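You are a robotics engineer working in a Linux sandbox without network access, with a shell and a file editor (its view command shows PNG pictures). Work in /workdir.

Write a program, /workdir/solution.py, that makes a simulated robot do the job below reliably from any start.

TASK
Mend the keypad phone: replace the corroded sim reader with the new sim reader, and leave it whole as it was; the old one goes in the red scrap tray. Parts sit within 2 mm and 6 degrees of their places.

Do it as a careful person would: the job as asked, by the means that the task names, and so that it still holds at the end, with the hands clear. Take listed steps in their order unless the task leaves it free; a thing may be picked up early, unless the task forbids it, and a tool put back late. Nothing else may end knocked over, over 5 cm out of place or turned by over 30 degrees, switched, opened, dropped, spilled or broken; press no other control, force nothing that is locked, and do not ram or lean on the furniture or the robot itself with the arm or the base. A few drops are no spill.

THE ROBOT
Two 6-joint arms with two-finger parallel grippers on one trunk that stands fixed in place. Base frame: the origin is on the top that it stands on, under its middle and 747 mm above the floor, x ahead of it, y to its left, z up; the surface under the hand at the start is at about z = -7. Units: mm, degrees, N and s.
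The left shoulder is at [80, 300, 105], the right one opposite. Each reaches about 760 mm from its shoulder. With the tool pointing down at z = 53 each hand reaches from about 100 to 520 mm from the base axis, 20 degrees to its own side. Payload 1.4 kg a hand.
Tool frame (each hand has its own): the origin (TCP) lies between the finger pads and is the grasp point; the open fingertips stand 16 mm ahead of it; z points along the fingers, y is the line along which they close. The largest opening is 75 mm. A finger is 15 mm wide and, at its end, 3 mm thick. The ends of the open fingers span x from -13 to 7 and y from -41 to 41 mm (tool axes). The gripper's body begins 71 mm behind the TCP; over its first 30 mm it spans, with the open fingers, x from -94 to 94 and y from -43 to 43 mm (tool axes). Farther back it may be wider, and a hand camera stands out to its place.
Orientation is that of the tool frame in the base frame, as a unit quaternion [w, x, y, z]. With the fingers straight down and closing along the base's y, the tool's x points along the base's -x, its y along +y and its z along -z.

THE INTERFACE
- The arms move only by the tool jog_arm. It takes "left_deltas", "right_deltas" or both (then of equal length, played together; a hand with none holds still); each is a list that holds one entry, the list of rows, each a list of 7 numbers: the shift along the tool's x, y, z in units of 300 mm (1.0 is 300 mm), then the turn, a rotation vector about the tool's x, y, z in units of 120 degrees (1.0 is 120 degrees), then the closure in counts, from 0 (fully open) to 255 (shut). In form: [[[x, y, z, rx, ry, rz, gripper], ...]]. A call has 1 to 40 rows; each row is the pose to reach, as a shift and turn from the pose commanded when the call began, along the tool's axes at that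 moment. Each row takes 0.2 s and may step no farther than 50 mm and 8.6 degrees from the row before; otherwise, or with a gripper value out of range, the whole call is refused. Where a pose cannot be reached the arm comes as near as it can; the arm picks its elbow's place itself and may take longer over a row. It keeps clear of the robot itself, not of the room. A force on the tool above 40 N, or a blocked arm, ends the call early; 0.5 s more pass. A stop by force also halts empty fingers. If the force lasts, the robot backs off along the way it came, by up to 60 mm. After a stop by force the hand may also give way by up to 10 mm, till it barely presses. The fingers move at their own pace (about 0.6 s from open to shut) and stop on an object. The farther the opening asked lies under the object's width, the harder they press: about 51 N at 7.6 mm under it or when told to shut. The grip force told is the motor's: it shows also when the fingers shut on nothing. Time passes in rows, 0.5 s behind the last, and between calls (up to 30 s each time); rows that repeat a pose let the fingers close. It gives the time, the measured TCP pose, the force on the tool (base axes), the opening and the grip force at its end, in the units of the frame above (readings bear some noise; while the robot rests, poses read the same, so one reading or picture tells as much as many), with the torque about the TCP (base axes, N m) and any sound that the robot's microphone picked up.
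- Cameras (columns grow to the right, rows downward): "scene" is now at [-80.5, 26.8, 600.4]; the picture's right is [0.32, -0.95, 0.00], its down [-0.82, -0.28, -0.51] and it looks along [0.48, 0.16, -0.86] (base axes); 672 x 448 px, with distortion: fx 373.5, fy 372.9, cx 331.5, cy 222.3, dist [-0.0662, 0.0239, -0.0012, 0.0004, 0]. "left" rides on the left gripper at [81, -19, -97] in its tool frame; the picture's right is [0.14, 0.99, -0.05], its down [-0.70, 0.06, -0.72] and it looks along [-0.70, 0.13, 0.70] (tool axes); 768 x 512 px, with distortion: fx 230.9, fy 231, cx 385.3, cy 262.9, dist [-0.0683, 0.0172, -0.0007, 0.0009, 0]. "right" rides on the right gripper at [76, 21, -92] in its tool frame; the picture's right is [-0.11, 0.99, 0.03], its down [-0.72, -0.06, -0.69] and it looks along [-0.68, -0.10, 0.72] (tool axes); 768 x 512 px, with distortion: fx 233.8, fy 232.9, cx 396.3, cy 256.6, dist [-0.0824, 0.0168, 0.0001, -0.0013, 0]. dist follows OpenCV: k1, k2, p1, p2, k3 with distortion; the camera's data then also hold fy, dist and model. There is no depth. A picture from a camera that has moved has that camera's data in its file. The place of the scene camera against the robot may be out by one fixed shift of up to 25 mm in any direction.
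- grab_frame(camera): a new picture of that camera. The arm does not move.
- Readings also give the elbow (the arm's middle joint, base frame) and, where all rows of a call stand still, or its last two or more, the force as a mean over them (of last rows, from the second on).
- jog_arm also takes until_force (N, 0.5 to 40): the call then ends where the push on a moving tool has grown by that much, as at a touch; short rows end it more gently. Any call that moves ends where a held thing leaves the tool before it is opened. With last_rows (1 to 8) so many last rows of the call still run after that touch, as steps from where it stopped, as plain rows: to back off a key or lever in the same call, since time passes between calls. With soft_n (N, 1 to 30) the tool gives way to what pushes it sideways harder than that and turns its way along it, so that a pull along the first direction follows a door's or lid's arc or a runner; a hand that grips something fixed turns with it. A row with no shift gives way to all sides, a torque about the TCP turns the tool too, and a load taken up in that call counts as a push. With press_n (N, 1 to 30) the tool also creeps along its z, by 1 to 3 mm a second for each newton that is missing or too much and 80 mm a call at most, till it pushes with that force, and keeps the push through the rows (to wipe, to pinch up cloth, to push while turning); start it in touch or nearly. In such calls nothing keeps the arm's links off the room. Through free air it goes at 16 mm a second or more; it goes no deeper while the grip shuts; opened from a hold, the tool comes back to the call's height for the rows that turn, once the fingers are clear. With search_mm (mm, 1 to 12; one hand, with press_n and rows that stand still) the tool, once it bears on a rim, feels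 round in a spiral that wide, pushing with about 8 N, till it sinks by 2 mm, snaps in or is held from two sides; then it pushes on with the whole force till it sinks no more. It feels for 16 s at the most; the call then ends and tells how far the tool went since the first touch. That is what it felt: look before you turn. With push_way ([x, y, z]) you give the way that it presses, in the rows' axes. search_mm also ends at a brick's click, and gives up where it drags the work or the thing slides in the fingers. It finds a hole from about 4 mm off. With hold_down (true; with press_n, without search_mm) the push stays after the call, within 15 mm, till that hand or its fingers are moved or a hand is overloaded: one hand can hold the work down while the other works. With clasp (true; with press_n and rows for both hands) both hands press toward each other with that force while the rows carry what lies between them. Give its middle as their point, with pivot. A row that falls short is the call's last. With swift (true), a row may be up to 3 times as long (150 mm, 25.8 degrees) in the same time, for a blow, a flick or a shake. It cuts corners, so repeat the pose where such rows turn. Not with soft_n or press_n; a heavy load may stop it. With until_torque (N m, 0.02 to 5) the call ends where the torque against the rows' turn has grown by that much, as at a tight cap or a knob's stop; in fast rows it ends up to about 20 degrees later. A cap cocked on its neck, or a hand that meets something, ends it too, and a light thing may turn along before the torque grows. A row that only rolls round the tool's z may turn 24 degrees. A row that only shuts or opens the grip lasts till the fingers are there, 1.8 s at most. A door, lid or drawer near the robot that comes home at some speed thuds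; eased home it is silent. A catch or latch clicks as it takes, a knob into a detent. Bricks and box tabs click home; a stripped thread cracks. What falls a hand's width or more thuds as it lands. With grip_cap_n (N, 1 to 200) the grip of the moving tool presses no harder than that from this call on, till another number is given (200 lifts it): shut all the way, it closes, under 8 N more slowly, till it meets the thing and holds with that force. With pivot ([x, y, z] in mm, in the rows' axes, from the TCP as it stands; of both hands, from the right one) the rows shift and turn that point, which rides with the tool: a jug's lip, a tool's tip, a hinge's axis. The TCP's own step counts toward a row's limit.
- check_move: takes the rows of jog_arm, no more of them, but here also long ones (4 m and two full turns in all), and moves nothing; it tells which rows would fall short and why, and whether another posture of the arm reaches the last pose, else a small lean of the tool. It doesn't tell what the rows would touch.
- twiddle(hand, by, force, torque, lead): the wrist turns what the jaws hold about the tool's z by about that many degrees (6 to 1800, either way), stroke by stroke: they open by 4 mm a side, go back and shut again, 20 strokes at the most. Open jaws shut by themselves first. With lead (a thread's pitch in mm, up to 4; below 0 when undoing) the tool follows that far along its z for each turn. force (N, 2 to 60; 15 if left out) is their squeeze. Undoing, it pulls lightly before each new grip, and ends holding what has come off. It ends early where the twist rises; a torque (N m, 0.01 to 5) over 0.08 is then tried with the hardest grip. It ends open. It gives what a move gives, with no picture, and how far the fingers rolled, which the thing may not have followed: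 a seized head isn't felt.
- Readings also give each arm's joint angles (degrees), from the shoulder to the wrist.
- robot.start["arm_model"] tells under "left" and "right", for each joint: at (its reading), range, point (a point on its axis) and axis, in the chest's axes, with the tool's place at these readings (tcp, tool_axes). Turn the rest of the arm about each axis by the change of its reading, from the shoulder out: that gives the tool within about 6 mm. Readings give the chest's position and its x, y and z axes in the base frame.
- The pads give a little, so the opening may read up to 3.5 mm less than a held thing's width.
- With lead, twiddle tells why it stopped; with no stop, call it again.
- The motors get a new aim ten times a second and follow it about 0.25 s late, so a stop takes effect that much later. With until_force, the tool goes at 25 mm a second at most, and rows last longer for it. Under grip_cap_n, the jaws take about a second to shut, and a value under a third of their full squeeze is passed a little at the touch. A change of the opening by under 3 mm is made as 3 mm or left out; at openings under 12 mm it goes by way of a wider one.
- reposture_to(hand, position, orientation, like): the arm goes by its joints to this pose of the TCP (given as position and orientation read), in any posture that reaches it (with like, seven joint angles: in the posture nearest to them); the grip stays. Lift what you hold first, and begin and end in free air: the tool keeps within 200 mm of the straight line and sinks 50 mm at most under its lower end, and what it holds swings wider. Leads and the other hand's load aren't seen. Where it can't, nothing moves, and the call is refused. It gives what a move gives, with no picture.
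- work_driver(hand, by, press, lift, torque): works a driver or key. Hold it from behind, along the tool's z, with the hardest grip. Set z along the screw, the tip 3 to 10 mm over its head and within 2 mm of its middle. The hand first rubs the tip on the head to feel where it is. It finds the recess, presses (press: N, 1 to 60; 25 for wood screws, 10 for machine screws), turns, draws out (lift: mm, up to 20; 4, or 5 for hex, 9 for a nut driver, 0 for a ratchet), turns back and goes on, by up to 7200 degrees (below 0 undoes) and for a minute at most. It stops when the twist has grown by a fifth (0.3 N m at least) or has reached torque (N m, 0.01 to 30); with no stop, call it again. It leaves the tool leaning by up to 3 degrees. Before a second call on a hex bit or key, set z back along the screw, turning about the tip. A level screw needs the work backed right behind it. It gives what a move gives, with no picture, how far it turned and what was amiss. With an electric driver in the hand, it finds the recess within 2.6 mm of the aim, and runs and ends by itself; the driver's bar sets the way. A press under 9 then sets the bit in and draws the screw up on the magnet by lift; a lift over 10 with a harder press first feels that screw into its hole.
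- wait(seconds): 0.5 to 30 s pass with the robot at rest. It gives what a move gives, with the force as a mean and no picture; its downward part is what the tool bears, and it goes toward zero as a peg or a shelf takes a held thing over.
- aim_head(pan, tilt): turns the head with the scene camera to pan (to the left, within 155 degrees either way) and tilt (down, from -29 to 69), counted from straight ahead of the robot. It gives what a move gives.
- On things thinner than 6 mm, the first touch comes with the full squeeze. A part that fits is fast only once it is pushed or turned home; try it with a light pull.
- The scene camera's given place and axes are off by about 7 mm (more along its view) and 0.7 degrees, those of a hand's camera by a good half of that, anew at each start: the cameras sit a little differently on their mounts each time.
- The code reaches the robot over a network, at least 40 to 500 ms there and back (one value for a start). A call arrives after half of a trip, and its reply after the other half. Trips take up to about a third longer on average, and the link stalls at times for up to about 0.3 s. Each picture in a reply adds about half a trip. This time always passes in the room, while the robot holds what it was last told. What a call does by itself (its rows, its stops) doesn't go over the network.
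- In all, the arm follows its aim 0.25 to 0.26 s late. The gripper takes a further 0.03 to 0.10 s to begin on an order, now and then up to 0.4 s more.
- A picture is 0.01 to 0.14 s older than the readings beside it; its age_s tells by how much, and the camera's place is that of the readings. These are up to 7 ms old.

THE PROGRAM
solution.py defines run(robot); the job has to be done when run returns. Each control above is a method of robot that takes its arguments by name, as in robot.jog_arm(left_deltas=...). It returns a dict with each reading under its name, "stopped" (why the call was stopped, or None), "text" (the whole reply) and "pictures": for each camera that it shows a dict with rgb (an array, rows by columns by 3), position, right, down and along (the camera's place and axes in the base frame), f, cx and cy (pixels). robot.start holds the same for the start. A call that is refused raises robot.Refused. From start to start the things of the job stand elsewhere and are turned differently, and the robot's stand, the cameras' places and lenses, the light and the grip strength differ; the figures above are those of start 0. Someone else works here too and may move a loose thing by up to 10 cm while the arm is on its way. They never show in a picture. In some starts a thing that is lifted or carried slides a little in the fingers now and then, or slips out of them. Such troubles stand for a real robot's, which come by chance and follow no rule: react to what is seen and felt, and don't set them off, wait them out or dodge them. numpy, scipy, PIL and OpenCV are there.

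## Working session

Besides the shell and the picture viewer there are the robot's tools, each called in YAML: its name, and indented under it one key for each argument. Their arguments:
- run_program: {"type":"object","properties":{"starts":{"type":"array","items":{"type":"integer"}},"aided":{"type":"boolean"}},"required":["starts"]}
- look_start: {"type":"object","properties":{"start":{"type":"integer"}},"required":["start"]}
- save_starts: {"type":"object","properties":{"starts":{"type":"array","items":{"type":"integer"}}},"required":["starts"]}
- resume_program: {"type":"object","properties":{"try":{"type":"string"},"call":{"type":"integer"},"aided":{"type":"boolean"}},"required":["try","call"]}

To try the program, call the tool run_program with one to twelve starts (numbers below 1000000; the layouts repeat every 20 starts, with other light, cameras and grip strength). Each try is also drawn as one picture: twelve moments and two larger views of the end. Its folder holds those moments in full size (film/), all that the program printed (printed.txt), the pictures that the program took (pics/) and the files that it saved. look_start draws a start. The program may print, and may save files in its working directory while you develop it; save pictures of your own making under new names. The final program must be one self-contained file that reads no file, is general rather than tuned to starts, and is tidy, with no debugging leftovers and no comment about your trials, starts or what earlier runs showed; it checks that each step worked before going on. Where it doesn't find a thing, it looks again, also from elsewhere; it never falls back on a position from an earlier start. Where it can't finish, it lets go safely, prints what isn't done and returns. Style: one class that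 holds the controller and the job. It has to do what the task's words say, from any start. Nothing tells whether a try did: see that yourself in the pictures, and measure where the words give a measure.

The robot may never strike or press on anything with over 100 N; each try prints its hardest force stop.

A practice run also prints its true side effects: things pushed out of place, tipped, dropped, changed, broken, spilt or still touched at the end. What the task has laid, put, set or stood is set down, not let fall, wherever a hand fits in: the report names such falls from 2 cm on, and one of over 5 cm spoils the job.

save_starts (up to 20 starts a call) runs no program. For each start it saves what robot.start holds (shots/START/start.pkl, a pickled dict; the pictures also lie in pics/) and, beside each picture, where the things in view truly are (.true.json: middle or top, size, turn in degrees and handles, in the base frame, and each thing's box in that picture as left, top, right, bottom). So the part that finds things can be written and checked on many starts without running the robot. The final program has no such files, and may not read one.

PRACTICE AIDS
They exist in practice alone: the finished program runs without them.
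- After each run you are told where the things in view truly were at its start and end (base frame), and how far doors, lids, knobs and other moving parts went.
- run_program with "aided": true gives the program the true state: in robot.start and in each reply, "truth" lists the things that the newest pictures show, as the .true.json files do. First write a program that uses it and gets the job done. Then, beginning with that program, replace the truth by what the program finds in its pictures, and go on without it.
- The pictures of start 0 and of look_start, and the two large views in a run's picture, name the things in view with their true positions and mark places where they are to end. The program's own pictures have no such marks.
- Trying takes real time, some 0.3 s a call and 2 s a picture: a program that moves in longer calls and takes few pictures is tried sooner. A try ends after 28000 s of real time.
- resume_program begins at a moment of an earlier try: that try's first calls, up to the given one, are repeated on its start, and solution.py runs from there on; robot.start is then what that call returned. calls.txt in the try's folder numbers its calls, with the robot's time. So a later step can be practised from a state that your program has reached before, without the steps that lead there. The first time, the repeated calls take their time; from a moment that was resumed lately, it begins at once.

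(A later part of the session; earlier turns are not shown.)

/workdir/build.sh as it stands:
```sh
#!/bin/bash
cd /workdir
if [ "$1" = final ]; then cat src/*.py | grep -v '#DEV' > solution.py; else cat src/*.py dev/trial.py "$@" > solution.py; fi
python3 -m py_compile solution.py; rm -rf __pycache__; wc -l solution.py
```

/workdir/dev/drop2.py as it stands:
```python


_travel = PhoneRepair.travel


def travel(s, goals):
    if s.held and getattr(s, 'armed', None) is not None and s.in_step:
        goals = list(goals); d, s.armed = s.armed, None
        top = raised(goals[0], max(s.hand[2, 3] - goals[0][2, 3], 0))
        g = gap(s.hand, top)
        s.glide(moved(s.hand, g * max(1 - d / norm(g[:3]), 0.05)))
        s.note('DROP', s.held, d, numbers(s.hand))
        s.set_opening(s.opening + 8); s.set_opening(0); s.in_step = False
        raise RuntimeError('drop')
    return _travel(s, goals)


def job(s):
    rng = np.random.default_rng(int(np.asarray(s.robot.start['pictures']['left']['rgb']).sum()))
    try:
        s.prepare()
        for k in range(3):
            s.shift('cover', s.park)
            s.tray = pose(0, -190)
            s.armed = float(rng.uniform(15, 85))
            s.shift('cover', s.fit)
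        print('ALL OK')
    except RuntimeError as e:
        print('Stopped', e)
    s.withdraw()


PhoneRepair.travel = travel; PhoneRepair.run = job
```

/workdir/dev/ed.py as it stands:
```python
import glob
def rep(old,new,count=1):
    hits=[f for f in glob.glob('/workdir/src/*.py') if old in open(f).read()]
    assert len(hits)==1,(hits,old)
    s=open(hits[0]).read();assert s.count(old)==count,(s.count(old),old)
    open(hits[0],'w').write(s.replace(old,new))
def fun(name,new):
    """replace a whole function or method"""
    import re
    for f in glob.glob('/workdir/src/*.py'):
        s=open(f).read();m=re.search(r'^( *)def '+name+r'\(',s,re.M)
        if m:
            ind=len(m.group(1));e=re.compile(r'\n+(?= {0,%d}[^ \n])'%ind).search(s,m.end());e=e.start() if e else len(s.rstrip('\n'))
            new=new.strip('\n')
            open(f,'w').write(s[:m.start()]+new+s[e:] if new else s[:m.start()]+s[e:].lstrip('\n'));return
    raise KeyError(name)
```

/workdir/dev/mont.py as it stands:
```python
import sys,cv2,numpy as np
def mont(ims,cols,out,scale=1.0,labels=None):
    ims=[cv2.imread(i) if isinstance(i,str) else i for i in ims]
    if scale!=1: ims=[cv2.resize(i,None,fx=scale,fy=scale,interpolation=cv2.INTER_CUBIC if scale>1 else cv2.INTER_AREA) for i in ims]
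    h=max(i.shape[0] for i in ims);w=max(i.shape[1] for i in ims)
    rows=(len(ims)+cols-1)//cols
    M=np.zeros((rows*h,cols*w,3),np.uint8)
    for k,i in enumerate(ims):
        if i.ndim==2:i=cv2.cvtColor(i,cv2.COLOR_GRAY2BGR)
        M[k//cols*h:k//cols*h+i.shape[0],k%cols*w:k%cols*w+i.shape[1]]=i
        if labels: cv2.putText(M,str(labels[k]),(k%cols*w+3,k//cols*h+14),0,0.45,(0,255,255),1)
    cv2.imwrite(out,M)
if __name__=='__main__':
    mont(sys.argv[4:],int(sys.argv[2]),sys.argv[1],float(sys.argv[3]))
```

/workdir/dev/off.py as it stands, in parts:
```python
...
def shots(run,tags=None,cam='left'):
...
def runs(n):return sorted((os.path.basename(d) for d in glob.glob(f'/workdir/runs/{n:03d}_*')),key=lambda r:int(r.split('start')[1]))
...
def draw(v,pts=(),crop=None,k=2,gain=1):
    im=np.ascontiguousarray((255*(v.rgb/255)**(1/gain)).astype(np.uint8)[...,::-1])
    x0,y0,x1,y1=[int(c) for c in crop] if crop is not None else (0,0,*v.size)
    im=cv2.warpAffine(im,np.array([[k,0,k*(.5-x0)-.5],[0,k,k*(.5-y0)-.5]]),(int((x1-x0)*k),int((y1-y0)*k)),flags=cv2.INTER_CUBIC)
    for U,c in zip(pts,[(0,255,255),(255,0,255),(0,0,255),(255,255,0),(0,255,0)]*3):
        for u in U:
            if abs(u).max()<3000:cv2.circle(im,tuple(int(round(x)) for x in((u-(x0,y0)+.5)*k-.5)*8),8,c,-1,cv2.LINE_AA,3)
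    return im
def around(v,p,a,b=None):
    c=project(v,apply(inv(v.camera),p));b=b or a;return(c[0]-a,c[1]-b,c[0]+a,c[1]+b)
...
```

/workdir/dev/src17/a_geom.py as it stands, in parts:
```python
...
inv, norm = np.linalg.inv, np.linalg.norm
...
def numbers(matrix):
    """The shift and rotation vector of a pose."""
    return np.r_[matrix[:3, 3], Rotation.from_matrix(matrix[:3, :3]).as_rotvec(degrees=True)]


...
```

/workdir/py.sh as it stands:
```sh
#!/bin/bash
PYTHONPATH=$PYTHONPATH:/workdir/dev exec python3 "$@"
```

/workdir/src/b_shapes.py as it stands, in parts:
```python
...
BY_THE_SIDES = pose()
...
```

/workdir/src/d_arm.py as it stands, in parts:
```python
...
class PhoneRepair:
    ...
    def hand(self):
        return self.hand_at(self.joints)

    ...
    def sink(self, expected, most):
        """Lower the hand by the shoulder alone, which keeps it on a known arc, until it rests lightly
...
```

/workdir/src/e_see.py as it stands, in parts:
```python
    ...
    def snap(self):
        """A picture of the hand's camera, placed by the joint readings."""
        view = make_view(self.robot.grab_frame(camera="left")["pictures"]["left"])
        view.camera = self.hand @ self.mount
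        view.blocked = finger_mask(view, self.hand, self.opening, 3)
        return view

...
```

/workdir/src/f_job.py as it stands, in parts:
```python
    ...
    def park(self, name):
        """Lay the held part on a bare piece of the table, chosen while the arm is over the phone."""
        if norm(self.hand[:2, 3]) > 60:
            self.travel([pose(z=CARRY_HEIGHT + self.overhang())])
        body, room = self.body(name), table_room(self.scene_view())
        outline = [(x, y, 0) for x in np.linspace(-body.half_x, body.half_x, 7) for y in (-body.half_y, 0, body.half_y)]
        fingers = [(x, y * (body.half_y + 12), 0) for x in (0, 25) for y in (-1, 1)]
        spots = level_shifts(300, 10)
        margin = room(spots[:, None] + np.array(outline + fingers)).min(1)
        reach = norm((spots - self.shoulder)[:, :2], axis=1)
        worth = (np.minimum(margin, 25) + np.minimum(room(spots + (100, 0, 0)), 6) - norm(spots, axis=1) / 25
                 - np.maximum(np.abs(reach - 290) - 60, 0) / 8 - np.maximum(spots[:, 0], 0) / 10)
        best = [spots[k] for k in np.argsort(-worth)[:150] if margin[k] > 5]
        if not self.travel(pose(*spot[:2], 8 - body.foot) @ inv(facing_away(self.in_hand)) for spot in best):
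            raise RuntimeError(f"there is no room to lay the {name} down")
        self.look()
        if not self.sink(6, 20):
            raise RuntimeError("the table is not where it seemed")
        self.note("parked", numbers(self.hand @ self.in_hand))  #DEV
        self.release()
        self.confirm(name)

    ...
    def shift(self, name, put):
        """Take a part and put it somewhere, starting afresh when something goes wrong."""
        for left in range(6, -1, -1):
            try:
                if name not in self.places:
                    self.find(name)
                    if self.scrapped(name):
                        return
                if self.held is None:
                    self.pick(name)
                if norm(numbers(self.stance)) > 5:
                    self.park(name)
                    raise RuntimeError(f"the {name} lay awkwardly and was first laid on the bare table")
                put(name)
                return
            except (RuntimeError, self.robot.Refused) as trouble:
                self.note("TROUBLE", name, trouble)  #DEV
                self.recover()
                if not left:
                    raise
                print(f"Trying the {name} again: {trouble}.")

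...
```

run_program:
  starts: [262,263,264,265,267,268,269,270,272,274,275,279]
  aided: true

```text
start 262: the program ran to its end; ended at 359 s after 218 calls; force stops 0; side effects: none; picture: runs/018_start262/film.png
truly, at the start (base frame, mm): new sim reader middle [357.0, 164.0, 14.0], turned -109.0 degrees; teal back cover middle [333.0, 27.0, 31.0], turned -89.0 degrees; scrap top [347.0, -166.0, 2.0], turned -74.0 degrees; spares rest middle [371.0, 206.0, 5.0], turned -109.0 degrees; red scrap tray middle [347.0, -166.0, 10.0], turned -74.0 degrees; leaflet middle [599.0, 82.0, 123.0], turned -100.0 degrees
truly, at the end (base frame, mm): new sim reader middle [357.0, 164.0, 14.0], turned -109.0 degrees; white battery middle [319.0, 26.0, 33.0], turned -89.0 degrees; teal back cover middle [316.0, 86.0, 6.0], turned 90.0 degrees; scrap top [347.0, -166.0, 2.0], turned -74.0 degrees; spares rest middle [371.0, 206.0, 5.0], turned -109.0 degrees; leaflet middle [599.0, 82.0, 123.0], turned -100.0 degrees; red scrap tray middle [347.0, -166.0, 10.0], turned -74.0 degrees
Trying the cover again: drop.
Trying the cover again: the top of the cover is not where it seemed.
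Trying the cover again: the top of the cover is not where it seemed.
Trying the cover again: the top of the cover is not where it seemed.
Trying the cover again: the top of the cover is not where it seemed.
Trying the cover again: the top of the cover is not where it seemed.
Stopped the top of the cover is not where it seemed

start 263: the program ran to its end; ended at 295 s after 189 calls; force stops 0; side effects: none; picture: runs/018_start263/film.png
truly, at the start (base frame, mm): new sim reader middle [320.0, 186.0, 12.0], turned -81.0 degrees; teal back cover middle [242.0, 7.0, 26.0], turned -97.0 degrees; scrap top [230.0, -178.0, -2.0], turned -99.0 degrees; spares rest middle [313.0, 229.0, 2.0], turned -81.0 degrees; leaflet middle [505.0, -76.0, 134.0], turned -96.0 degrees; red scrap tray middle [230.0, -178.0, 7.0], turned -99.0 degrees
truly, at the end (base frame, mm): new sim reader middle [320.0, 186.0, 12.0], turned -81.0 degrees; white battery middle [228.0, 8.0, 28.0], turned -97.0 degrees; teal back cover middle [236.0, 93.0, 0.0], turned 78.0 degrees; scrap top [230.0, -178.0, -2.0], turned -99.0 degrees; spares rest middle [313.0, 229.0, 2.0], turned -81.0 degrees; red scrap tray middle [230.0, -178.0, 7.0], turned -99.0 degrees; leaflet middle [505.0, -76.0, 134.0], turned -96.0 degrees
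Trying the cover again: drop.
Trying the cover again: the top of the cover is not where it seemed.
Trying the cover again: the top of the cover is not where it seemed.
Trying the cover again: the top of the cover is not where it seemed.
Trying the cover again: the top of the cover is not where it seemed.
Trying the cover again: the top of the cover is not where it seemed.
Stopped the top of the cover is not where it seemed

start 264: the program ran to its end; ended at 698 s after 430 calls; force stops 0; side effects: none; picture: runs/018_start264/film.png
truly, at the start (base frame, mm): new sim reader middle [307.0, 210.0, 17.0], turned -87.0 degrees; teal back cover middle [284.0, 14.0, 32.0], turned -120.0 degrees; scrap top [192.0, -140.0, 2.0], turned -120.0 degrees; spares rest middle [305.0, 256.0, 6.0], turned -87.0 degrees; red scrap tray middle [192.0, -140.0, 11.0], turned -120.0 degrees; leaflet middle [534.0, 4.0, 125.0], turned -119.0 degrees
truly, at the end (base frame, mm): new sim reader middle [307.0, 210.0, 17.0], turned -87.0 degrees; teal back cover middle [284.0, 14.0, 32.0], turned -120.0 degrees; scrap top [192.0, -140.0, 2.0], turned -120.0 degrees; red scrap tray middle [192.0, -140.0, 11.0], turned -120.0 degrees; leaflet middle [534.0, 4.0, 125.0], turned -119.0 degrees; spares rest middle [305.0, 256.0, 6.0], turned -87.0 degrees
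Trying the cover again: drop.
Trying the cover again: drop.
Trying the cover again: drop.
Trying the cover again: the top of the cover is not where it seemed.
ALL OK

start 265: the program ran to its end; ended at 287 s after 179 calls; force stops 0; side effects: none; picture: runs/018_start265/film.png
truly, at the start (base frame, mm): new sim reader middle [265.0, 133.0, 10.0], turned -45.0 degrees; teal back cover middle [319.0, -7.0, 25.0], turned -79.0 degrees; scrap top [364.0, -193.0, -3.0], turned -84.0 degrees; red scrap tray middle [364.0, -193.0, 6.0], turned -84.0 degrees; spares rest middle [235.0, 163.0, 1.0], turned -45.0 degrees; leaflet middle [512.0, 89.0, 116.0], turned -68.0 degrees
truly, at the end (base frame, mm): new sim reader middle [265.0, 133.0, 10.0], turned -45.0 degrees; white battery middle [306.0, -10.0, 26.0], turned -79.0 degrees; teal back cover middle [281.0, 65.0, -1.0], turned 110.0 degrees; scrap top [364.0, -193.0, -3.0], turned -84.0 degrees; spares rest middle [235.0, 163.0, 1.0], turned -45.0 degrees; leaflet middle [512.0, 89.0, 116.0], turned -68.0 degrees; red scrap tray middle [364.0, -193.0, 6.0], turned -84.0 degrees
Trying the cover again: drop.
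Trying the cover again: the top of the cover is not where it seemed.
Trying the cover again: the top of the cover is not where it seemed.
Trying the cover again: the top of the cover is not where it seemed.
Trying the cover again: the top of the cover is not where it seemed.
Trying the cover again: the top of the cover is not where it seemed.
Stopped the top of the cover is not where it seemed

start 267: the program ran to its end; ended at 725 s after 467 calls; force stops 0; side effects: none; picture: runs/018_start267/film.png
truly, at the start (base frame, mm): new sim reader middle [200.0, 187.0, 10.0], turned -114.0 degrees; teal back cover middle [321.0, 34.0, 26.0], turned -90.0 degrees; scrap top [333.0, -148.0, -4.0], turned -97.0 degrees; red scrap tray middle [333.0, -148.0, 4.0], turned -97.0 degrees; spares rest middle [218.0, 228.0, 0.0], turned -114.0 degrees; leaflet middle [562.0, -101.0, 117.0], turned -81.0 degrees
truly, at the end (base frame, mm): new sim reader middle [200.0, 187.0, 10.0], turned -114.0 degrees; white battery middle [308.0, 34.0, 28.0], turned -90.0 degrees; teal back cover middle [285.0, 84.0, 4.0], turned 91.0 degrees; scrap top [333.0, -148.0, -4.0], turned -97.0 degrees; spares rest middle [218.0, 228.0, 0.0], turned -114.0 degrees; red scrap tray middle [333.0, -148.0, 4.0], turned -97.0 degrees; leaflet middle [562.0, -101.0, 117.0], turned -81.0 degrees
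Trying the cover again: drop.
Trying the cover again: drop.
Trying the cover again: drop.
Trying the cover again: the top of the cover is not where it seemed.
Trying the cover again: the top of the cover is not where it seemed.
Trying the cover again: the top of the cover is not where it seemed.
Trying the cover again: the top of the cover is not where it seemed.
Trying the cover again: the top of the cover is not where it seemed.
Stopped the top of the cover is not where it seemed

start 268: the program ran to its end; ended at 1590 s after 903 calls; force stops 0; side effects: none; picture: runs/018_start268/film.png
truly, at the start (base frame, mm): new sim reader middle [236.0, 86.0, 17.0], turned -55.0 degrees; teal back cover middle [302.0, -21.0, 32.0], turned -81.0 degrees; scrap top [278.0, -128.0, 3.0], turned -179.0 degrees; red scrap tray middle [278.0, -128.0, 11.0], turned -179.0 degrees; leaflet middle [508.0, 50.0, 125.0], turned -92.0 degrees; spares rest middle [209.0, 126.0, 7.0], turned -55.0 degrees
truly, at the end (base frame, mm): new sim reader middle [236.0, 86.0, 17.0], turned -55.0 degrees; white battery middle [288.0, -23.0, 34.0], turned -81.0 degrees; teal back cover middle [290.0, -76.0, 23.0], turned 92.0 degrees; scrap top [278.0, -131.0, 3.0], turned -178.0 degrees; red scrap tray middle [278.0, -131.0, 11.0], turned -178.0 degrees; leaflet middle [508.0, 50.0, 125.0], turned -92.0 degrees; spares rest middle [209.0, 126.0, 7.0], turned -55.0 degrees
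Trying the cover again: drop.
Trying the cover again: the cover was not found.
Trying the cover again: the cover was not found.
Trying the cover again: the cover was not found.
Trying the cover again: the cover was not found.
Trying the cover again: the cover was not found.
Stopped the cover was not found

start 269: the program ran to its end; ended at 1263 s after 764 calls; force stops 0; side effects: none; picture: runs/018_start269/film.png
truly, at the start (base frame, mm): new sim reader middle [169.0, 89.0, 14.0], turned -62.0 degrees; teal back cover middle [305.0, -40.0, 29.0], turned -77.0 degrees; scrap top [359.0, -227.0, 1.0], turned -72.0 degrees; red scrap tray middle [359.0, -227.0, 9.0], turned -72.0 degrees; leaflet middle [563.0, 68.0, 129.0], turned -79.0 degrees; spares rest middle [147.0, 130.0, 5.0], turned -62.0 degrees
truly, at the end (base frame, mm): new sim reader middle [169.0, 89.0, 14.0], turned -62.0 degrees; white battery middle [292.0, -43.0, 31.0], turned -77.0 degrees; teal back cover middle [300.0, 13.0, 20.0], turned 104.0 degrees; scrap top [359.0, -227.0, 1.0], turned -72.0 degrees; red scrap tray middle [359.0, -227.0, 9.0], turned -72.0 degrees; leaflet middle [563.0, 68.0, 129.0], turned -79.0 degrees; spares rest middle [147.0, 130.0, 5.0], turned -62.0 degrees
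Trying the cover again: drop.
Trying the cover again: the cover was not found.
Trying the cover again: the cover was not found.
Trying the cover again: the cover was not found.
Trying the cover again: the cover was not found.
Trying the cover again: the cover was not found.
Stopped the cover was not found

start 270: the program ran to its end; ended at 488 s after 314 calls; force stops 0; side effects: none; picture: runs/018_start270/film.png
truly, at the start (base frame, mm): new sim reader middle [180.0, 87.0, 13.0], turned -111.0 degrees; teal back cover middle [314.0, -25.0, 29.0], turned -78.0 degrees; scrap top [355.0, -200.0, -1.0], turned -77.0 degrees; red scrap tray middle [355.0, -200.0, 8.0], turned -77.0 degrees; leaflet middle [521.0, -43.0, 129.0], turned -83.0 degrees; spares rest middle [197.0, 132.0, 3.0], turned -111.0 degrees
truly, at the end (base frame, mm): new sim reader middle [180.0, 87.0, 13.0], turned -111.0 degrees; white battery middle [300.0, -28.0, 31.0], turned -78.0 degrees; teal back cover middle [295.0, -112.0, 1.0], turned 100.0 degrees; scrap top [355.0, -200.0, -1.0], turned -77.0 degrees; red scrap tray middle [355.0, -200.0, 8.0], turned -77.0 degrees; leaflet middle [521.0, -43.0, 129.0], turned -83.0 degrees; spares rest middle [197.0, 132.0, 3.0], turned -111.0 degrees
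Trying the cover again: drop.
Trying the cover again: drop.
Trying the cover again: the top of the cover is not where it seemed.
Trying the cover again: the top of the cover is not where it seemed.
Trying the cover again: the top of the cover is not where it seemed.
Trying the cover again: the top of the cover is not where it seemed.
Trying the cover again: the top of the cover is not where it seemed.
Stopped the top of the cover is not where it seemed

start 272: the program ran to its end; ended at 1399 s after 824 calls; force stops 0; side effects: none; picture: runs/018_start272/film.png
truly, at the start (base frame, mm): new sim reader middle [263.0, 142.0, 9.0], turned -92.0 degrees; teal back cover middle [307.0, -3.0, 25.0], turned -76.0 degrees; scrap top [365.0, -181.0, -6.0], turned -63.0 degrees; red scrap tray middle [365.0, -181.0, 2.0], turned -63.0 degrees; spares rest middle [265.0, 184.0, -1.0], turned -92.0 degrees; leaflet middle [575.0, 50.0, 114.0], turned -80.0 degrees
truly, at the end (base frame, mm): new sim reader middle [263.0, 142.0, 9.0], turned -92.0 degrees; white battery middle [294.0, -6.0, 26.0], turned -76.0 degrees; teal back cover middle [268.0, 45.0, 2.0], turned 106.0 degrees; scrap top [365.0, -181.0, -6.0], turned -63.0 degrees; spares rest middle [265.0, 184.0, -1.0], turned -92.0 degrees; red scrap tray middle [365.0, -181.0, 2.0], turned -63.0 degrees; leaflet middle [575.0, 50.0, 114.0], turned -80.0 degrees
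Trying the cover again: drop.
Trying the cover again: drop.
Trying the cover again: drop.
Trying the cover again: the cover was not found.
Trying the cover again: the top of the cover is not where it seemed.
Trying the cover again: the top of the cover is not where it seemed.
Trying the cover again: the top of the cover is not where it seemed.
Trying the cover again: the top of the cover is not where it seemed.
Stopped the top of the cover is not where it seemed

start 274: the program ran to its end; ended at 376 s after 212 calls; force stops 0; side effects: none; picture: runs/018_start274/film.png
truly, at the start (base frame, mm): new sim reader middle [253.0, 172.0, 9.0], turned -81.0 degrees; teal back cover middle [340.0, -12.0, 24.0], turned -99.0 degrees; scrap top [319.0, -193.0, -5.0], turned -92.0 degrees; red scrap tray middle [319.0, -193.0, 4.0], turned -92.0 degrees; spares rest middle [246.0, 216.0, -1.0], turned -81.0 degrees; leaflet middle [576.0, 11.0, 120.0], turned -113.0 degrees
truly, at the end (base frame, mm): new sim reader middle [253.0, 172.0, 9.0], turned -81.0 degrees; white battery middle [326.0, -10.0, 26.0], turned -99.0 degrees; teal back cover middle [286.0, 74.0, -3.0], turned 94.0 degrees; scrap top [319.0, -193.0, -5.0], turned -92.0 degrees; spares rest middle [246.0, 216.0, -1.0], turned -81.0 degrees; red scrap tray middle [319.0, -193.0, 4.0], turned -92.0 degrees; leaflet middle [576.0, 11.0, 120.0], turned -113.0 degrees
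Trying the cover again: drop.
Trying the cover again: the top of the cover is not where it seemed.
Trying the cover again: the top of the cover is not where it seemed.
Trying the cover again: the top of the cover is not where it seemed.
Trying the cover again: the top of the cover is not where it seemed.
Trying the cover again: the top of the cover is not where it seemed.
Stopped the top of the cover is not where it seemed

start 275: the program ran to its end; ended at 520 s after 381 calls; force stops 0; side effects: none; picture: runs/018_start275/film.png
truly, at the start (base frame, mm): new sim reader middle [151.0, 96.0, 13.0], turned -96.0 degrees; teal back cover middle [300.0, -31.0, 30.0], turned -76.0 degrees; scrap top [350.0, -245.0, 0.0], turned -87.0 degrees; red scrap tray middle [350.0, -245.0, 8.0], turned -87.0 degrees; spares rest middle [157.0, 141.0, 3.0], turned -96.0 degrees; leaflet middle [596.0, -44.0, 132.0], turned -82.0 degrees
truly, at the end (base frame, mm): new sim reader middle [151.0, 96.0, 13.0], turned -96.0 degrees; teal back cover middle [300.0, -31.0, 30.0], turned -76.0 degrees; scrap top [350.0, -245.0, 0.0], turned -87.0 degrees; red scrap tray middle [350.0, -245.0, 8.0], turned -87.0 degrees; spares rest middle [157.0, 141.0, 3.0], turned -96.0 degrees; leaflet middle [596.0, -44.0, 132.0], turned -82.0 degrees
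Trying the cover again: drop.
Trying the cover again: drop.
Trying the cover again: drop.
ALL OK

start 279: the program ran to its end; ended at 1393 s after 843 calls; force stops 0; side effects: none; picture: runs/018_start279/film.png
truly, at the start (base frame, mm): new sim reader middle [338.0, 165.0, 9.0], turned -81.0 degrees; teal back cover middle [266.0, 55.0, 24.0], turned -86.0 degrees; scrap top [293.0, -132.0, -5.0], turned -90.0 degrees; spares rest middle [331.0, 209.0, -1.0], turned -81.0 degrees; red scrap tray middle [293.0, -132.0, 4.0], turned -90.0 degrees; leaflet middle [557.0, 86.0, 135.0], turned -90.0 degrees
truly, at the end (base frame, mm): teal back cover middle [217.0, -5.0, 10.0], turned -139.0 degrees; scrap top [293.0, -132.0, -5.0], turned -90.0 degrees; red scrap tray middle [293.0, -132.0, 4.0], turned -90.0 degrees; spares rest middle [331.0, 209.0, -1.0], turned -81.0 degrees
Trying the cover again: drop.
Trying the cover again: the cover does not sit in its seat.
Trying the cover again: the table is not where it seemed.
Trying the cover again: the table is not where it seemed.
Trying the cover again: the table is not where it seemed.
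Trying the cover again: the table is not where it seemed.
Stopped the table is not where it seemed
```

```bash
cd /workdir && cat > dev/lastdrop.py <<'E'
from off import *
ims=[];lab=[]
for run in runs(int(sys.argv[1])):
    if len(sys.argv)>2 and run.split('start')[1] not in sys.argv[2:]:continue
    L=open(f'/workdir/runs/{run}/notes.txt').read().split('\n')
    k=max([i for i,l in enumerate(L) if ' DROP ' in l or 'left the tool' in l],default=None)
    if k is None:continue
    R=[l for l in L[k:] if ' recognise ' in l]
    if not R:continue
    ok=[l for l in R[:4] if float(re.search(r'\[([\d.]+)',l)[1])>1];l=(ok or R)[0]
    print(run,L[k].split('|')[0],'\n   ',l.split('|')[0])
    j=shots(run,[int(l.split()[0])])[0];v=j.snap();h=v.focal[0]*95/135
    ims.append(draw(v,[],crop=around(v,j.hand[:3,3]-(0,0,25),h),k=150/h,gain=1.3));lab.append(run[9:])
mont(ims,6,'/workdir/v/a.png',labels=lab)
E
./py.sh dev/lastdrop.py 18 | cut -c1-130; cat runs/018_start279/notes.txt | awk '/DROP/{f=1} f{print}' | grep -E "TROUBLE|recog|hold|grip|top|sunk|fitted|pressed|parked| ! " | head -40 | sed 's/F \[.*//' | cut -c1-190
```

```text
018_start262 79 DROP cover 17.72 [-13.43 11.51 50.36 -0.54 -1.06 -0.17]  
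    100 recognise cover [1.08 0.46 0.43 0.43 0.42] [-13.94 38.86 27.73 -50.02 -4.20 1.31] 
018_start263 77 DROP cover 33.40 [-19.93 26.49 54.29 -0.37 -0.95 -0.09]  
    98 recognise cover [1.17 1.17 1.17 1.16 0.64] [-15.42 84.11 11.71 0.24 -0.17 -5.64] 
018_start264 296 DROP cover 57.39 [-55.59 -10.06 50.07 -0.39 -0.99 0.01]  
    309 recognise cover [0.64 0.61 0.54 0.52 0.51] [-31.99 -33.70 9.01 -0.78 -2.41 -15.09] 
018_start265 83 DROP cover 20.52 [-17.43 8.64 51.88 -0.61 -0.70 0.04]  
    96 recognise cover [1.01 1.01 0.70 0.48 0.47] [-22.82 78.59 11.73 0.09 0.00 8.40] 
018_start267 330 DROP cover 36.96 [-35.28 10.01 50.82 -0.48 -0.74 -0.07]  
    343 recognise cover [1.11 0.41 0.34 0.30 0.00] [-35.70 35.25 25.86 -49.12 -6.40 6.59] 
018_start268 76 DROP cover 19.70 [-18.98 -3.42 48.51 -0.27 -0.42 -0.09]  
    89 recognise cover [0.75 0.54 0.50 0.40 0.39] [-36.48 -40.23 41.99 6.28 -5.49 -6.68] 
018_start269 78 DROP cover 35.29 [8.57 33.56 49.87 -0.56 -0.31 0.61]  
    91 recognise cover [0.47 0.44 0.29 0.25 0.00] [13.73 47.99 31.23 1.34 -54.94 -170.83] 
018_start270 214 DROP cover 36.57 [-35.42 -6.43 53.43 -0.70 -0.63 -0.24]  
    227 recognise cover [1.16 1.16 0.89 0.67 0.66] [-35.00 -81.87 6.60 -7.05 -0.59 -2.09] 
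018_start272 526 DROP cover 22.83 [-18.65 13.09 50.71 -0.60 0.14 -0.18]  
    539 recognise cover [0.43 0.43 0.40 0.37 0.37] [-20.40 41.83 21.97 -3.91 -5.63 2.95] 
018_start274 74 DROP cover 68.71 [-64.89 20.09 50.72 -0.31 -0.33 -0.27]  
    87 recognise cover [0.86 0.86 0.86 0.64 0.34] [-65.27 78.24 12.25 -0.05 0.13 12.87] 
018_start275 316 DROP cover 80.62 [24.61 75.90 51.58 -0.25 0.10 0.88]  
    329 recognise cover [1.17 1.16 1.16 1.16 1.15] [24.31 77.25 8.55 -3.26 -2.38 1.07] 
018_start279 315 ! shift/pick/take/feel_top/rest_on/settle/step_joints stopped in row 5 (left hand): the held thing left the tool;
    516 recognise cover [1.05 0.81 0.70 0.58 0.58] [-36.97 -53.32 22.61 -7.42 -48.94 156.32] 
80 TROUBLE cover drop | hand [-19.70 -14.34 48.97 0.52 0.02 0.02] 
91 recognise cover [0.62 0.55 0.53 0.45 0.43] [-34.82 -26.86 26.09 -1.56 -0.71 163.76] | hand [-33.64 -15.18 60.74 -0.07 -0.03 -0.07] 
95 recognise cover [0.60 0.53 0.51 0.49 0.47] [-10.73 -33.83 19.38 3.56 -1.02 163.02] | hand [-54.24 -1.44 61.49 -0.23 -0.14 -0.22] 
99 recognise cover [0.95 0.73 0.68 0.51 0.43] [-36.00 -33.99 44.45 6.63 -5.01 -17.38] | hand [19.11 -0.79 62.64 -0.29 -2.21 0.14] 
103 recognise cover [0.60 0.59 0.56 0.48 0.46] [-30.48 -31.97 37.14 -6.24 6.86 157.62] | hand [-138.33 -0.43 62.59 -0.13 -0.22 -0.08] 
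107 recognise cover [0.77 0.66 0.55 0.44 0.33] [-45.20 -31.25 30.25 44.30 -0.97 -17.61] | hand [-54.47 -150.60 62.93 -0.01 -0.21 0.05] 
111 recognise cover [1.41 0.65 0.52 0.42 0.28] [-25.01 -37.00 28.28 45.66 -2.41 -17.26] | hand [18.97 -1.16 61.54 -0.16 -23.66 0.10] 
125 top cover 7.88 [3.48 13.87 8.08 -45.52 -7.83 3.05] | hand [-18.71 -34.95 43.74 -0.41 -2.83 -16.34] 
166 grip cover 48.05 7 | hand [-30.43 -36.95 36.48 -0.06 -1.18 -16.70] 
208 grip cover 48.05 7 | hand [-30.29 -37.12 36.54 -0.03 -1.59 -15.35] 
252 grip cover 48.05 7 | hand [-30.02 -36.67 36.42 0.07 -1.57 -15.78] 
253 hold [-0.14 -0.47 0.19 -0.29 -0.47 -0.35] | hand [-30.03 -36.70 36.46 0.07 -1.56 -15.77] 
281 sunk cover [-0.56 3.27 -8.20 2.14 1.49 0.00] | hand [-0.41 3.26 30.04 2.14 -0.04 -0.03] 
289 pressed cover False [-0.93 3.58 -10.02 2.56 2.00 0.06] | hand [-0.78 3.58 28.22 2.56 0.46 0.03] 
299 recognise cover [1.37 0.70 0.67 0.66 0.53] [-31.56 -47.12 23.68 50.10 -8.33 -14.70] | hand [-14.91 2.01 61.57 -0.12 -0.23 -0.18] 
303 fitted cover False 83.79 [-31.66 -46.82 -13.62 50.97 -7.87 -15.17] | hand [-29.37 -49.33 38.89 -0.56 -2.25 -15.71] 
303 TROUBLE cover the cover does not sit in its seat | hand [-29.37 -49.33 38.89 -0.56 -2.25 -15.71] 
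315 ! shift/pick/take/feel_top/rest_on/settle/step_joints stopped in row 5 (left hand): the held thing left the tool; the commanded pose is now the measured one ['stopped in row 5 (left hand
318 top cover 0.53 [-2.43 13.33 0.73 -49.92 -1.73 0.48] | hand [-31.95 -38.75 35.62 1.31 -2.26 -16.80] 
379 grip cover 48.05 7 | hand [-33.13 -40.86 35.78 1.45 -1.48 -17.06] 
440 grip cover 48.05 6.00 | hand [-32.95 -41.03 35.80 1.14 -1.76 -16.70] 
501 grip cover 48.05 5.00 | hand [-33.19 -41.24 35.89 1.02 -1.65 -16.75] 
516 recognise cover [1.05 0.81 0.70 0.58 0.58] [-36.97 -53.32 22.61 -7.42 -48.94 156.32] | hand [-48.90 -46.55 60.95 0.23 0.20 -0.18] 
525 top cover 2.37 [38.87 -0.97 2.57 -3.23 54.52 -171.13] | hand [-73.96 -41.69 25.30 -0.74 -2.14 -16.77] 
586 grip cover 48.05 7 | hand [-77.35 -46.90 32.83 -1.72 -2.17 -16.48] 
647 grip cover 48.05 6.00 | hand [-78.32 -47.12 32.89 -1.77 -1.24 -16.51] 
708 grip cover 48.05 5.00 | hand [-77.95 -45.16 33.79 -1.62 -1.50 -16.57] 
709 hold [-0.36 4.93 -8.37 1.38 -0.29 0.04] | hand [-77.95 -45.16 33.79 -1.62 -1.50 -16.57] 
733 TROUBLE cover the table is not where it seemed | hand [-210.50 81.96 7.46 7.24 -1.13 0.05] 
756 TROUBLE cover the table is not where it seemed | hand [-210.15 81.87 7.04 7.23 -1.21 -0.05] 
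779 TROUBLE cover the table is not where it seemed | hand [-218.94 81.65 6.26 7.34 -1.76 -0.25] 
792 TROUBLE cover the table is not where it seemed | hand [-188.56 -124.12 3.58 3.69 -1.16 -0.02] 
815 TROUBLE cover the table is not where it seemed | hand [-219.64 81.73 5.82 7.24 -1.54 -0.03] 
```

View /workdir/v/a.png

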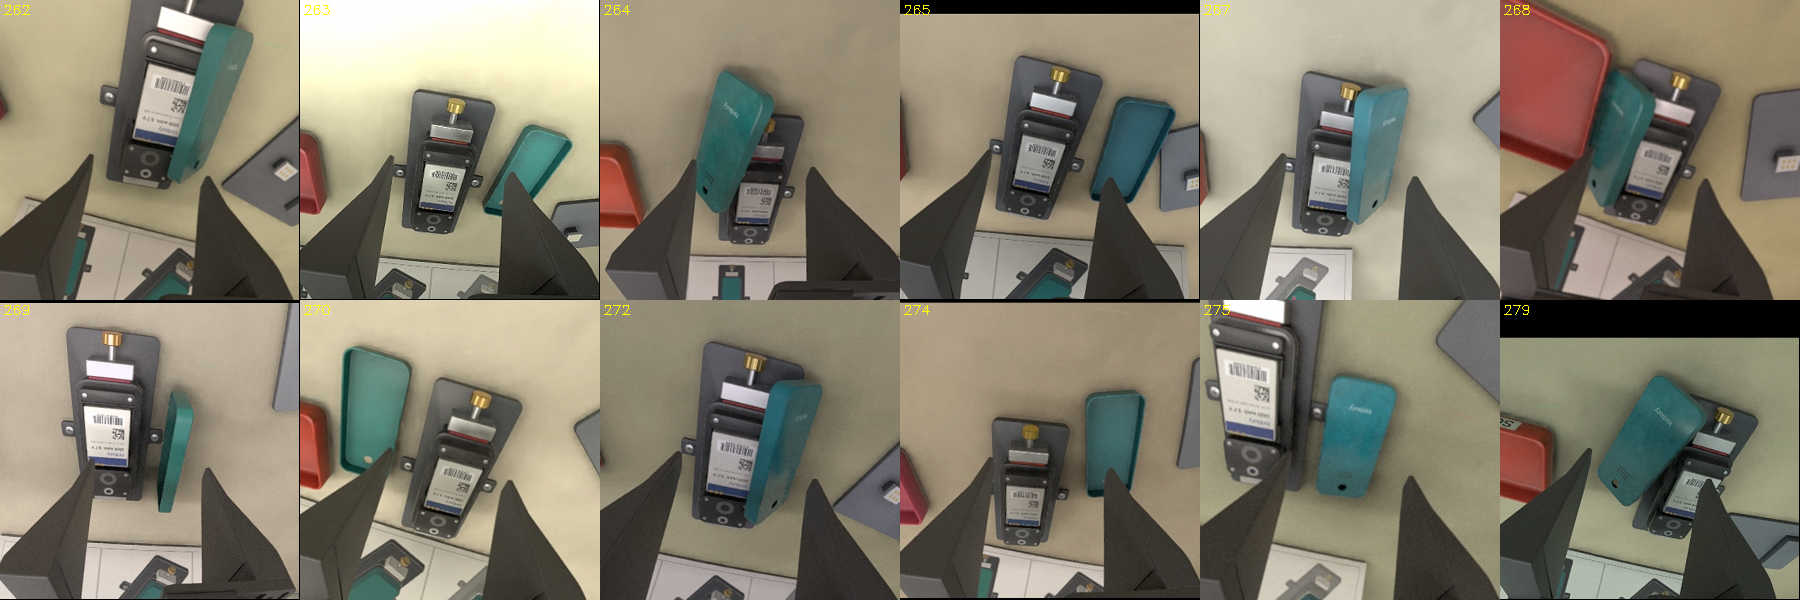

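```bash
cd /workdir && cat > /tmp/e4.py <<'E'
import sys; sys.path.insert(0,'/workdir/dev')
from ed import *
rep("if norm(numbers(self.stance)) > 5:","if not np.allclose(self.stance, BY_THE_SIDES):")
rep("if not self.sink(6, 20):","if not self.sink(6, 40):")
E
./py.sh /tmp/e4.py && ./build.sh && cp -r src dev/src19
```

```text
1426 solution.py
```

run_program:
  starts: [302,304,305,307,308,310,312,314,315,316,318,326]

```text
start 302: the program ran to its end; ended at 503 s after 297 calls; force stops 0; side effects: none; picture: runs/019_start302/film.png
truly, at the start (base frame, mm): new sim reader middle [357.0, 164.0, 14.0], turned -109.0 degrees; teal back cover middle [333.0, 27.0, 31.0], turned -89.0 degrees; scrap top [347.0, -166.0, 2.0], turned -74.0 degrees; spares rest middle [371.0, 206.0, 5.0], turned -109.0 degrees; red scrap tray middle [347.0, -166.0, 10.0], turned -74.0 degrees; leaflet middle [599.0, 82.0, 123.0], turned -100.0 degrees
truly, at the end (base frame, mm): teal back cover middle [333.0, 27.0, 31.0], turned -89.0 degrees; corroded sim reader middle [344.0, -157.0, 4.0], turned -60.0 degrees; scrap top [347.0, -166.0, 2.0], turned -74.0 degrees; spares rest middle [371.0, 206.0, 5.0], turned -109.0 degrees; red scrap tray middle [347.0, -166.0, 10.0], turned -74.0 degrees; leaflet middle [599.0, 82.0, 123.0], turned -100.0 degrees
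The phone is mended.

start 304: the program ran to its end; ended at 370 s after 263 calls; force stops 0; side effects: none; picture: runs/019_start304/film.png
truly, at the start (base frame, mm): new sim reader middle [307.0, 210.0, 17.0], turned -87.0 degrees; teal back cover middle [284.0, 14.0, 32.0], turned -120.0 degrees; scrap top [192.0, -140.0, 2.0], turned -120.0 degrees; spares rest middle [305.0, 256.0, 6.0], turned -87.0 degrees; red scrap tray middle [192.0, -140.0, 11.0], turned -120.0 degrees; leaflet middle [534.0, 4.0, 125.0], turned -119.0 degrees
truly, at the end (base frame, mm): teal back cover middle [284.0, 14.0, 32.0], turned -120.0 degrees; corroded sim reader middle [191.0, -130.0, 4.0], turned -90.0 degrees; scrap top [192.0, -140.0, 2.0], turned -120.0 degrees; red scrap tray middle [192.0, -140.0, 11.0], turned -120.0 degrees; leaflet middle [534.0, 4.0, 125.0], turned -119.0 degrees; spares rest middle [305.0, 256.0, 6.0], turned -87.0 degrees
The phone is mended.

start 305: the program ran to its end; ended at 401 s after 276 calls; force stops 0; side effects: none; picture: runs/019_start305/film.png
truly, at the start (base frame, mm): new sim reader middle [265.0, 133.0, 10.0], turned -45.0 degrees; teal back cover middle [319.0, -7.0, 25.0], turned -79.0 degrees; scrap top [364.0, -193.0, -3.0], turned -84.0 degrees; red scrap tray middle [364.0, -193.0, 6.0], turned -84.0 degrees; spares rest middle [235.0, 163.0, 1.0], turned -45.0 degrees; leaflet middle [512.0, 89.0, 116.0], turned -68.0 degrees
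truly, at the end (base frame, mm): teal back cover middle [319.0, -7.0, 25.0], turned -79.0 degrees; corroded sim reader middle [361.0, -185.0, -1.0], turned -60.0 degrees; scrap top [363.0, -193.0, -3.0], turned -84.0 degrees; leaflet middle [512.0, 89.0, 116.0], turned -68.0 degrees; red scrap tray middle [363.0, -193.0, 6.0], turned -84.0 degrees; spares rest middle [235.0, 163.0, 1.0], turned -45.0 degrees
The phone is mended.

start 307: the program ran to its end; ended at 457 s after 279 calls; force stops 0; side effects: none; picture: runs/019_start307/film.png
truly, at the start (base frame, mm): new sim reader middle [200.0, 187.0, 10.0], turned -114.0 degrees; teal back cover middle [321.0, 34.0, 26.0], turned -90.0 degrees; scrap top [333.0, -148.0, -4.0], turned -97.0 degrees; red scrap tray middle [333.0, -148.0, 4.0], turned -97.0 degrees; spares rest middle [218.0, 228.0, 0.0], turned -114.0 degrees; leaflet middle [562.0, -101.0, 117.0], turned -81.0 degrees
truly, at the end (base frame, mm): teal back cover middle [321.0, 34.0, 26.0], turned -90.0 degrees; corroded sim reader middle [329.0, -131.0, -2.0], turned -60.0 degrees; scrap top [333.0, -148.0, -4.0], turned -97.0 degrees; red scrap tray middle [333.0, -148.0, 4.0], turned -97.0 degrees; spares rest middle [218.0, 228.0, 0.0], turned -114.0 degrees; leaflet middle [562.0, -101.0, 117.0], turned -81.0 degrees
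The phone is mended.

start 308: the program ran to its end; ended at 406 s after 285 calls; force stops 0; side effects: none; picture: runs/019_start308/film.png
truly, at the start (base frame, mm): new sim reader middle [236.0, 86.0, 17.0], turned -55.0 degrees; teal back cover middle [302.0, -21.0, 32.0], turned -81.0 degrees; scrap top [278.0, -128.0, 3.0], turned -179.0 degrees; red scrap tray middle [278.0, -128.0, 11.0], turned -179.0 degrees; leaflet middle [508.0, 50.0, 125.0], turned -92.0 degrees; spares rest middle [209.0, 126.0, 7.0], turned -55.0 degrees
truly, at the end (base frame, mm): teal back cover middle [302.0, -21.0, 32.0], turned -81.0 degrees; corroded sim reader middle [271.0, -117.0, 5.0], turned -62.0 degrees; scrap top [278.0, -128.0, 3.0], turned -179.0 degrees; red scrap tray middle [278.0, -128.0, 11.0], turned -179.0 degrees; spares rest middle [209.0, 126.0, 7.0], turned -55.0 degrees; leaflet middle [508.0, 50.0, 125.0], turned -92.0 degrees
The phone is mended.

start 310: the program ran to its end; ended at 441 s after 307 calls; force stops 0; side effects: none; picture: runs/019_start310/film.png
truly, at the start (base frame, mm): new sim reader middle [180.0, 87.0, 13.0], turned -111.0 degrees; teal back cover middle [314.0, -25.0, 29.0], turned -78.0 degrees; scrap top [355.0, -200.0, -1.0], turned -77.0 degrees; red scrap tray middle [355.0, -200.0, 8.0], turned -77.0 degrees; leaflet middle [521.0, -43.0, 129.0], turned -83.0 degrees; spares rest middle [197.0, 132.0, 3.0], turned -111.0 degrees
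truly, at the end (base frame, mm): teal back cover middle [314.0, -25.0, 29.0], turned -77.0 degrees; corroded sim reader middle [351.0, -192.0, 1.0], turned -61.0 degrees; scrap top [355.0, -200.0, -1.0], turned -77.0 degrees; leaflet middle [521.0, -43.0, 129.0], turned -83.0 degrees; red scrap tray middle [355.0, -200.0, 8.0], turned -77.0 degrees; spares rest middle [197.0, 132.0, 3.0], turned -111.0 degrees
The phone is mended.

start 312: the program ran to its end; ended at 385 s after 276 calls; force stops 0; side effects: none; picture: runs/019_start312/film.png
truly, at the start (base frame, mm): new sim reader middle [263.0, 142.0, 9.0], turned -92.0 degrees; teal back cover middle [307.0, -3.0, 25.0], turned -76.0 degrees; scrap top [365.0, -181.0, -6.0], turned -63.0 degrees; red scrap tray middle [365.0, -181.0, 2.0], turned -63.0 degrees; spares rest middle [265.0, 184.0, -1.0], turned -92.0 degrees; leaflet middle [575.0, 50.0, 114.0], turned -80.0 degrees
truly, at the end (base frame, mm): teal back cover middle [307.0, -3.0, 25.0], turned -76.0 degrees; corroded sim reader middle [362.0, -172.0, -4.0], turned -60.0 degrees; scrap top [365.0, -181.0, -6.0], turned -63.0 degrees; red scrap tray middle [365.0, -181.0, 2.0], turned -63.0 degrees; spares rest middle [265.0, 184.0, -1.0], turned -92.0 degrees; leaflet middle [575.0, 50.0, 114.0], turned -80.0 degrees
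The phone is mended.

start 314: the program ran to its end; ended at 504 s after 298 calls; force stops 0; side effects: none; picture: runs/019_start314/film.png
truly, at the start (base frame, mm): new sim reader middle [253.0, 172.0, 9.0], turned -81.0 degrees; teal back cover middle [340.0, -12.0, 24.0], turned -99.0 degrees; scrap top [319.0, -193.0, -5.0], turned -92.0 degrees; red scrap tray middle [319.0, -193.0, 4.0], turned -92.0 degrees; spares rest middle [246.0, 216.0, -1.0], turned -81.0 degrees; leaflet middle [576.0, 11.0, 120.0], turned -113.0 degrees
truly, at the end (base frame, mm): teal back cover middle [340.0, -12.0, 24.0], turned -99.0 degrees; corroded sim reader middle [322.0, -184.0, -3.0], turned -60.0 degrees; scrap top [319.0, -193.0, -5.0], turned -92.0 degrees; red scrap tray middle [319.0, -193.0, 4.0], turned -92.0 degrees; leaflet middle [576.0, 11.0, 120.0], turned -113.0 degrees; spares rest middle [246.0, 216.0, -1.0], turned -81.0 degrees
The phone is mended.

start 315: the program ran to its end; ended at 479 s after 281 calls; force stops 0; side effects: none; picture: runs/019_start315/film.png
truly, at the start (base frame, mm): new sim reader middle [151.0, 96.0, 13.0], turned -96.0 degrees; teal back cover middle [300.0, -31.0, 30.0], turned -76.0 degrees; scrap top [350.0, -245.0, 0.0], turned -87.0 degrees; red scrap tray middle [350.0, -245.0, 8.0], turned -87.0 degrees; spares rest middle [157.0, 141.0, 3.0], turned -96.0 degrees; leaflet middle [596.0, -44.0, 132.0], turned -82.0 degrees
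truly, at the end (base frame, mm): teal back cover middle [300.0, -31.0, 30.0], turned -76.0 degrees; corroded sim reader middle [351.0, -236.0, 2.0], turned -60.0 degrees; scrap top [350.0, -245.0, 0.0], turned -87.0 degrees; red scrap tray middle [350.0, -245.0, 8.0], turned -87.0 degrees; spares rest middle [157.0, 141.0, 3.0], turned -96.0 degrees; leaflet middle [596.0, -44.0, 132.0], turned -82.0 degrees
The phone is mended.

start 316: the program ran to its end; ended at 520 s after 307 calls; force stops 0; side effects: none; picture: runs/019_start316/film.png
truly, at the start (base frame, mm): teal back cover middle [304.0, 191.0, 30.0], turned -89.0 degrees; scrap top [319.0, -5.0, 2.0], turned -92.0 degrees; spares rest middle [211.0, 413.0, 6.0], turned -107.0 degrees; leaflet middle [556.0, 89.0, 140.0], turned -94.0 degrees; red scrap tray middle [319.0, -5.0, 11.0], turned -92.0 degrees; power bank lid middle [317.0, -714.0, 17.0], turned -89.0 degrees; lid rest middle [317.0, -714.0, 6.0], turned -89.0 degrees
truly, at the end (base frame, mm): teal back cover middle [304.0, 191.0, 30.0], turned -89.0 degrees; corroded sim reader middle [313.0, 9.0, 4.0], turned -89.0 degrees; scrap top [319.0, -5.0, 2.0], turned -92.0 degrees; red scrap tray middle [319.0, -5.0, 11.0], turned -92.0 degrees; leaflet middle [556.0, 89.0, 140.0], turned -94.0 degrees; spares rest middle [211.0, 413.0, 6.0], turned -107.0 degrees; power bank lid middle [317.0, -714.0, 17.0], turned -89.0 degrees; lid rest middle [317.0, -714.0, 6.0], turned -89.0 degrees; purple cell middle [183.0, -742.0, 34.0], turned -72.0 degrees; purple cell middle [133.0, -742.0, 34.0], turned -91.0 degrees; purple cell middle [183.0, -787.0, 34.0], turned -103.0 degrees; cell stand middle [158.0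, -811.0, 7.0], turned -90.0 degrees
The phone is mended.

start 318: the program ran to its end; ended at 434 s after 310 calls; force stops 0; side effects: none; picture: runs/019_start318/film.png
truly, at the start (base frame, mm): new sim reader middle [186.0, 151.0, 9.0], turned -85.0 degrees; teal back cover middle [276.0, 27.0, 25.0], turned -101.0 degrees; scrap top [249.0, -152.0, -4.0], turned -103.0 degrees; leaflet middle [511.0, -116.0, 133.0], turned -96.0 degrees; red scrap tray middle [249.0, -152.0, 5.0], turned -103.0 degrees; spares rest middle [183.0, 193.0, 0.0], turned -85.0 degrees
truly, at the end (base frame, mm): teal back cover middle [276.0, 27.0, 25.0], turned -101.0 degrees; corroded sim reader middle [244.0, -138.0, -2.0], turned -61.0 degrees; scrap top [249.0, -152.0, -4.0], turned -103.0 degrees; red scrap tray middle [249.0, -152.0, 5.0], turned -103.0 degrees; spares rest middle [183.0, 193.0, 0.0], turned -85.0 degrees; leaflet middle [511.0, -116.0, 133.0], turned -96.0 degrees
The phone is mended.

start 326: the program ran to its end; ended at 450 s after 300 calls; force stops 0; side effects: none; picture: runs/019_start326/film.png
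truly, at the start (base frame, mm): teal back cover middle [222.0, 214.0, 25.0], turned -88.0 degrees; scrap top [241.0, 23.0, -3.0], turned -81.0 degrees; leaflet middle [478.0, 215.0, 125.0], turned -90.0 degrees; red scrap tray middle [241.0, 23.0, 5.0], turned -81.0 degrees; spares rest middle [219.0, 439.0, 1.0], turned -100.0 degrees; power bank lid middle [260.0, -690.0, 11.0], turned -88.0 degrees; lid rest middle [260.0, -690.0, 1.0], turned -88.0 degrees
truly, at the end (base frame, mm): teal back cover middle [222.0, 214.0, 25.0], turned -88.0 degrees; corroded sim reader middle [233.0, 38.0, -1.0], turned -90.0 degrees; scrap top [241.0, 23.0, -3.0], turned -81.0 degrees; red scrap tray middle [241.0, 23.0, 5.0], turned -81.0 degrees; leaflet middle [478.0, 215.0, 125.0], turned -90.0 degrees; spares rest middle [219.0, 439.0, 1.0], turned -100.0 degrees; power bank lid middle [260.0, -690.0, 11.0], turned -88.0 degrees; lid rest middle [260.0, -690.0, 1.0], turned -88.0 degrees; purple cell middle [127.0, -715.0, 30.0], turned -88.0 degrees; purple cell middle [74.0, -716.0, 30.0], turned -88.0 degrees; purple cell middle [128.0, -763.0, 30.0], turned -89.0 degrees; purple cell middle [76.0, -765.0, 30.0], turned -87.0 degrees; cell stand middle [103.0, -788.0, 2.0], turned -88.0 degrees; purple cell middle [130.0, -812.0, 30.0], turned -88.0 degrees; silver sleeve middle [265.0, -840.0, 31.0], turned -88.0 degrees
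The phone is mended.
```

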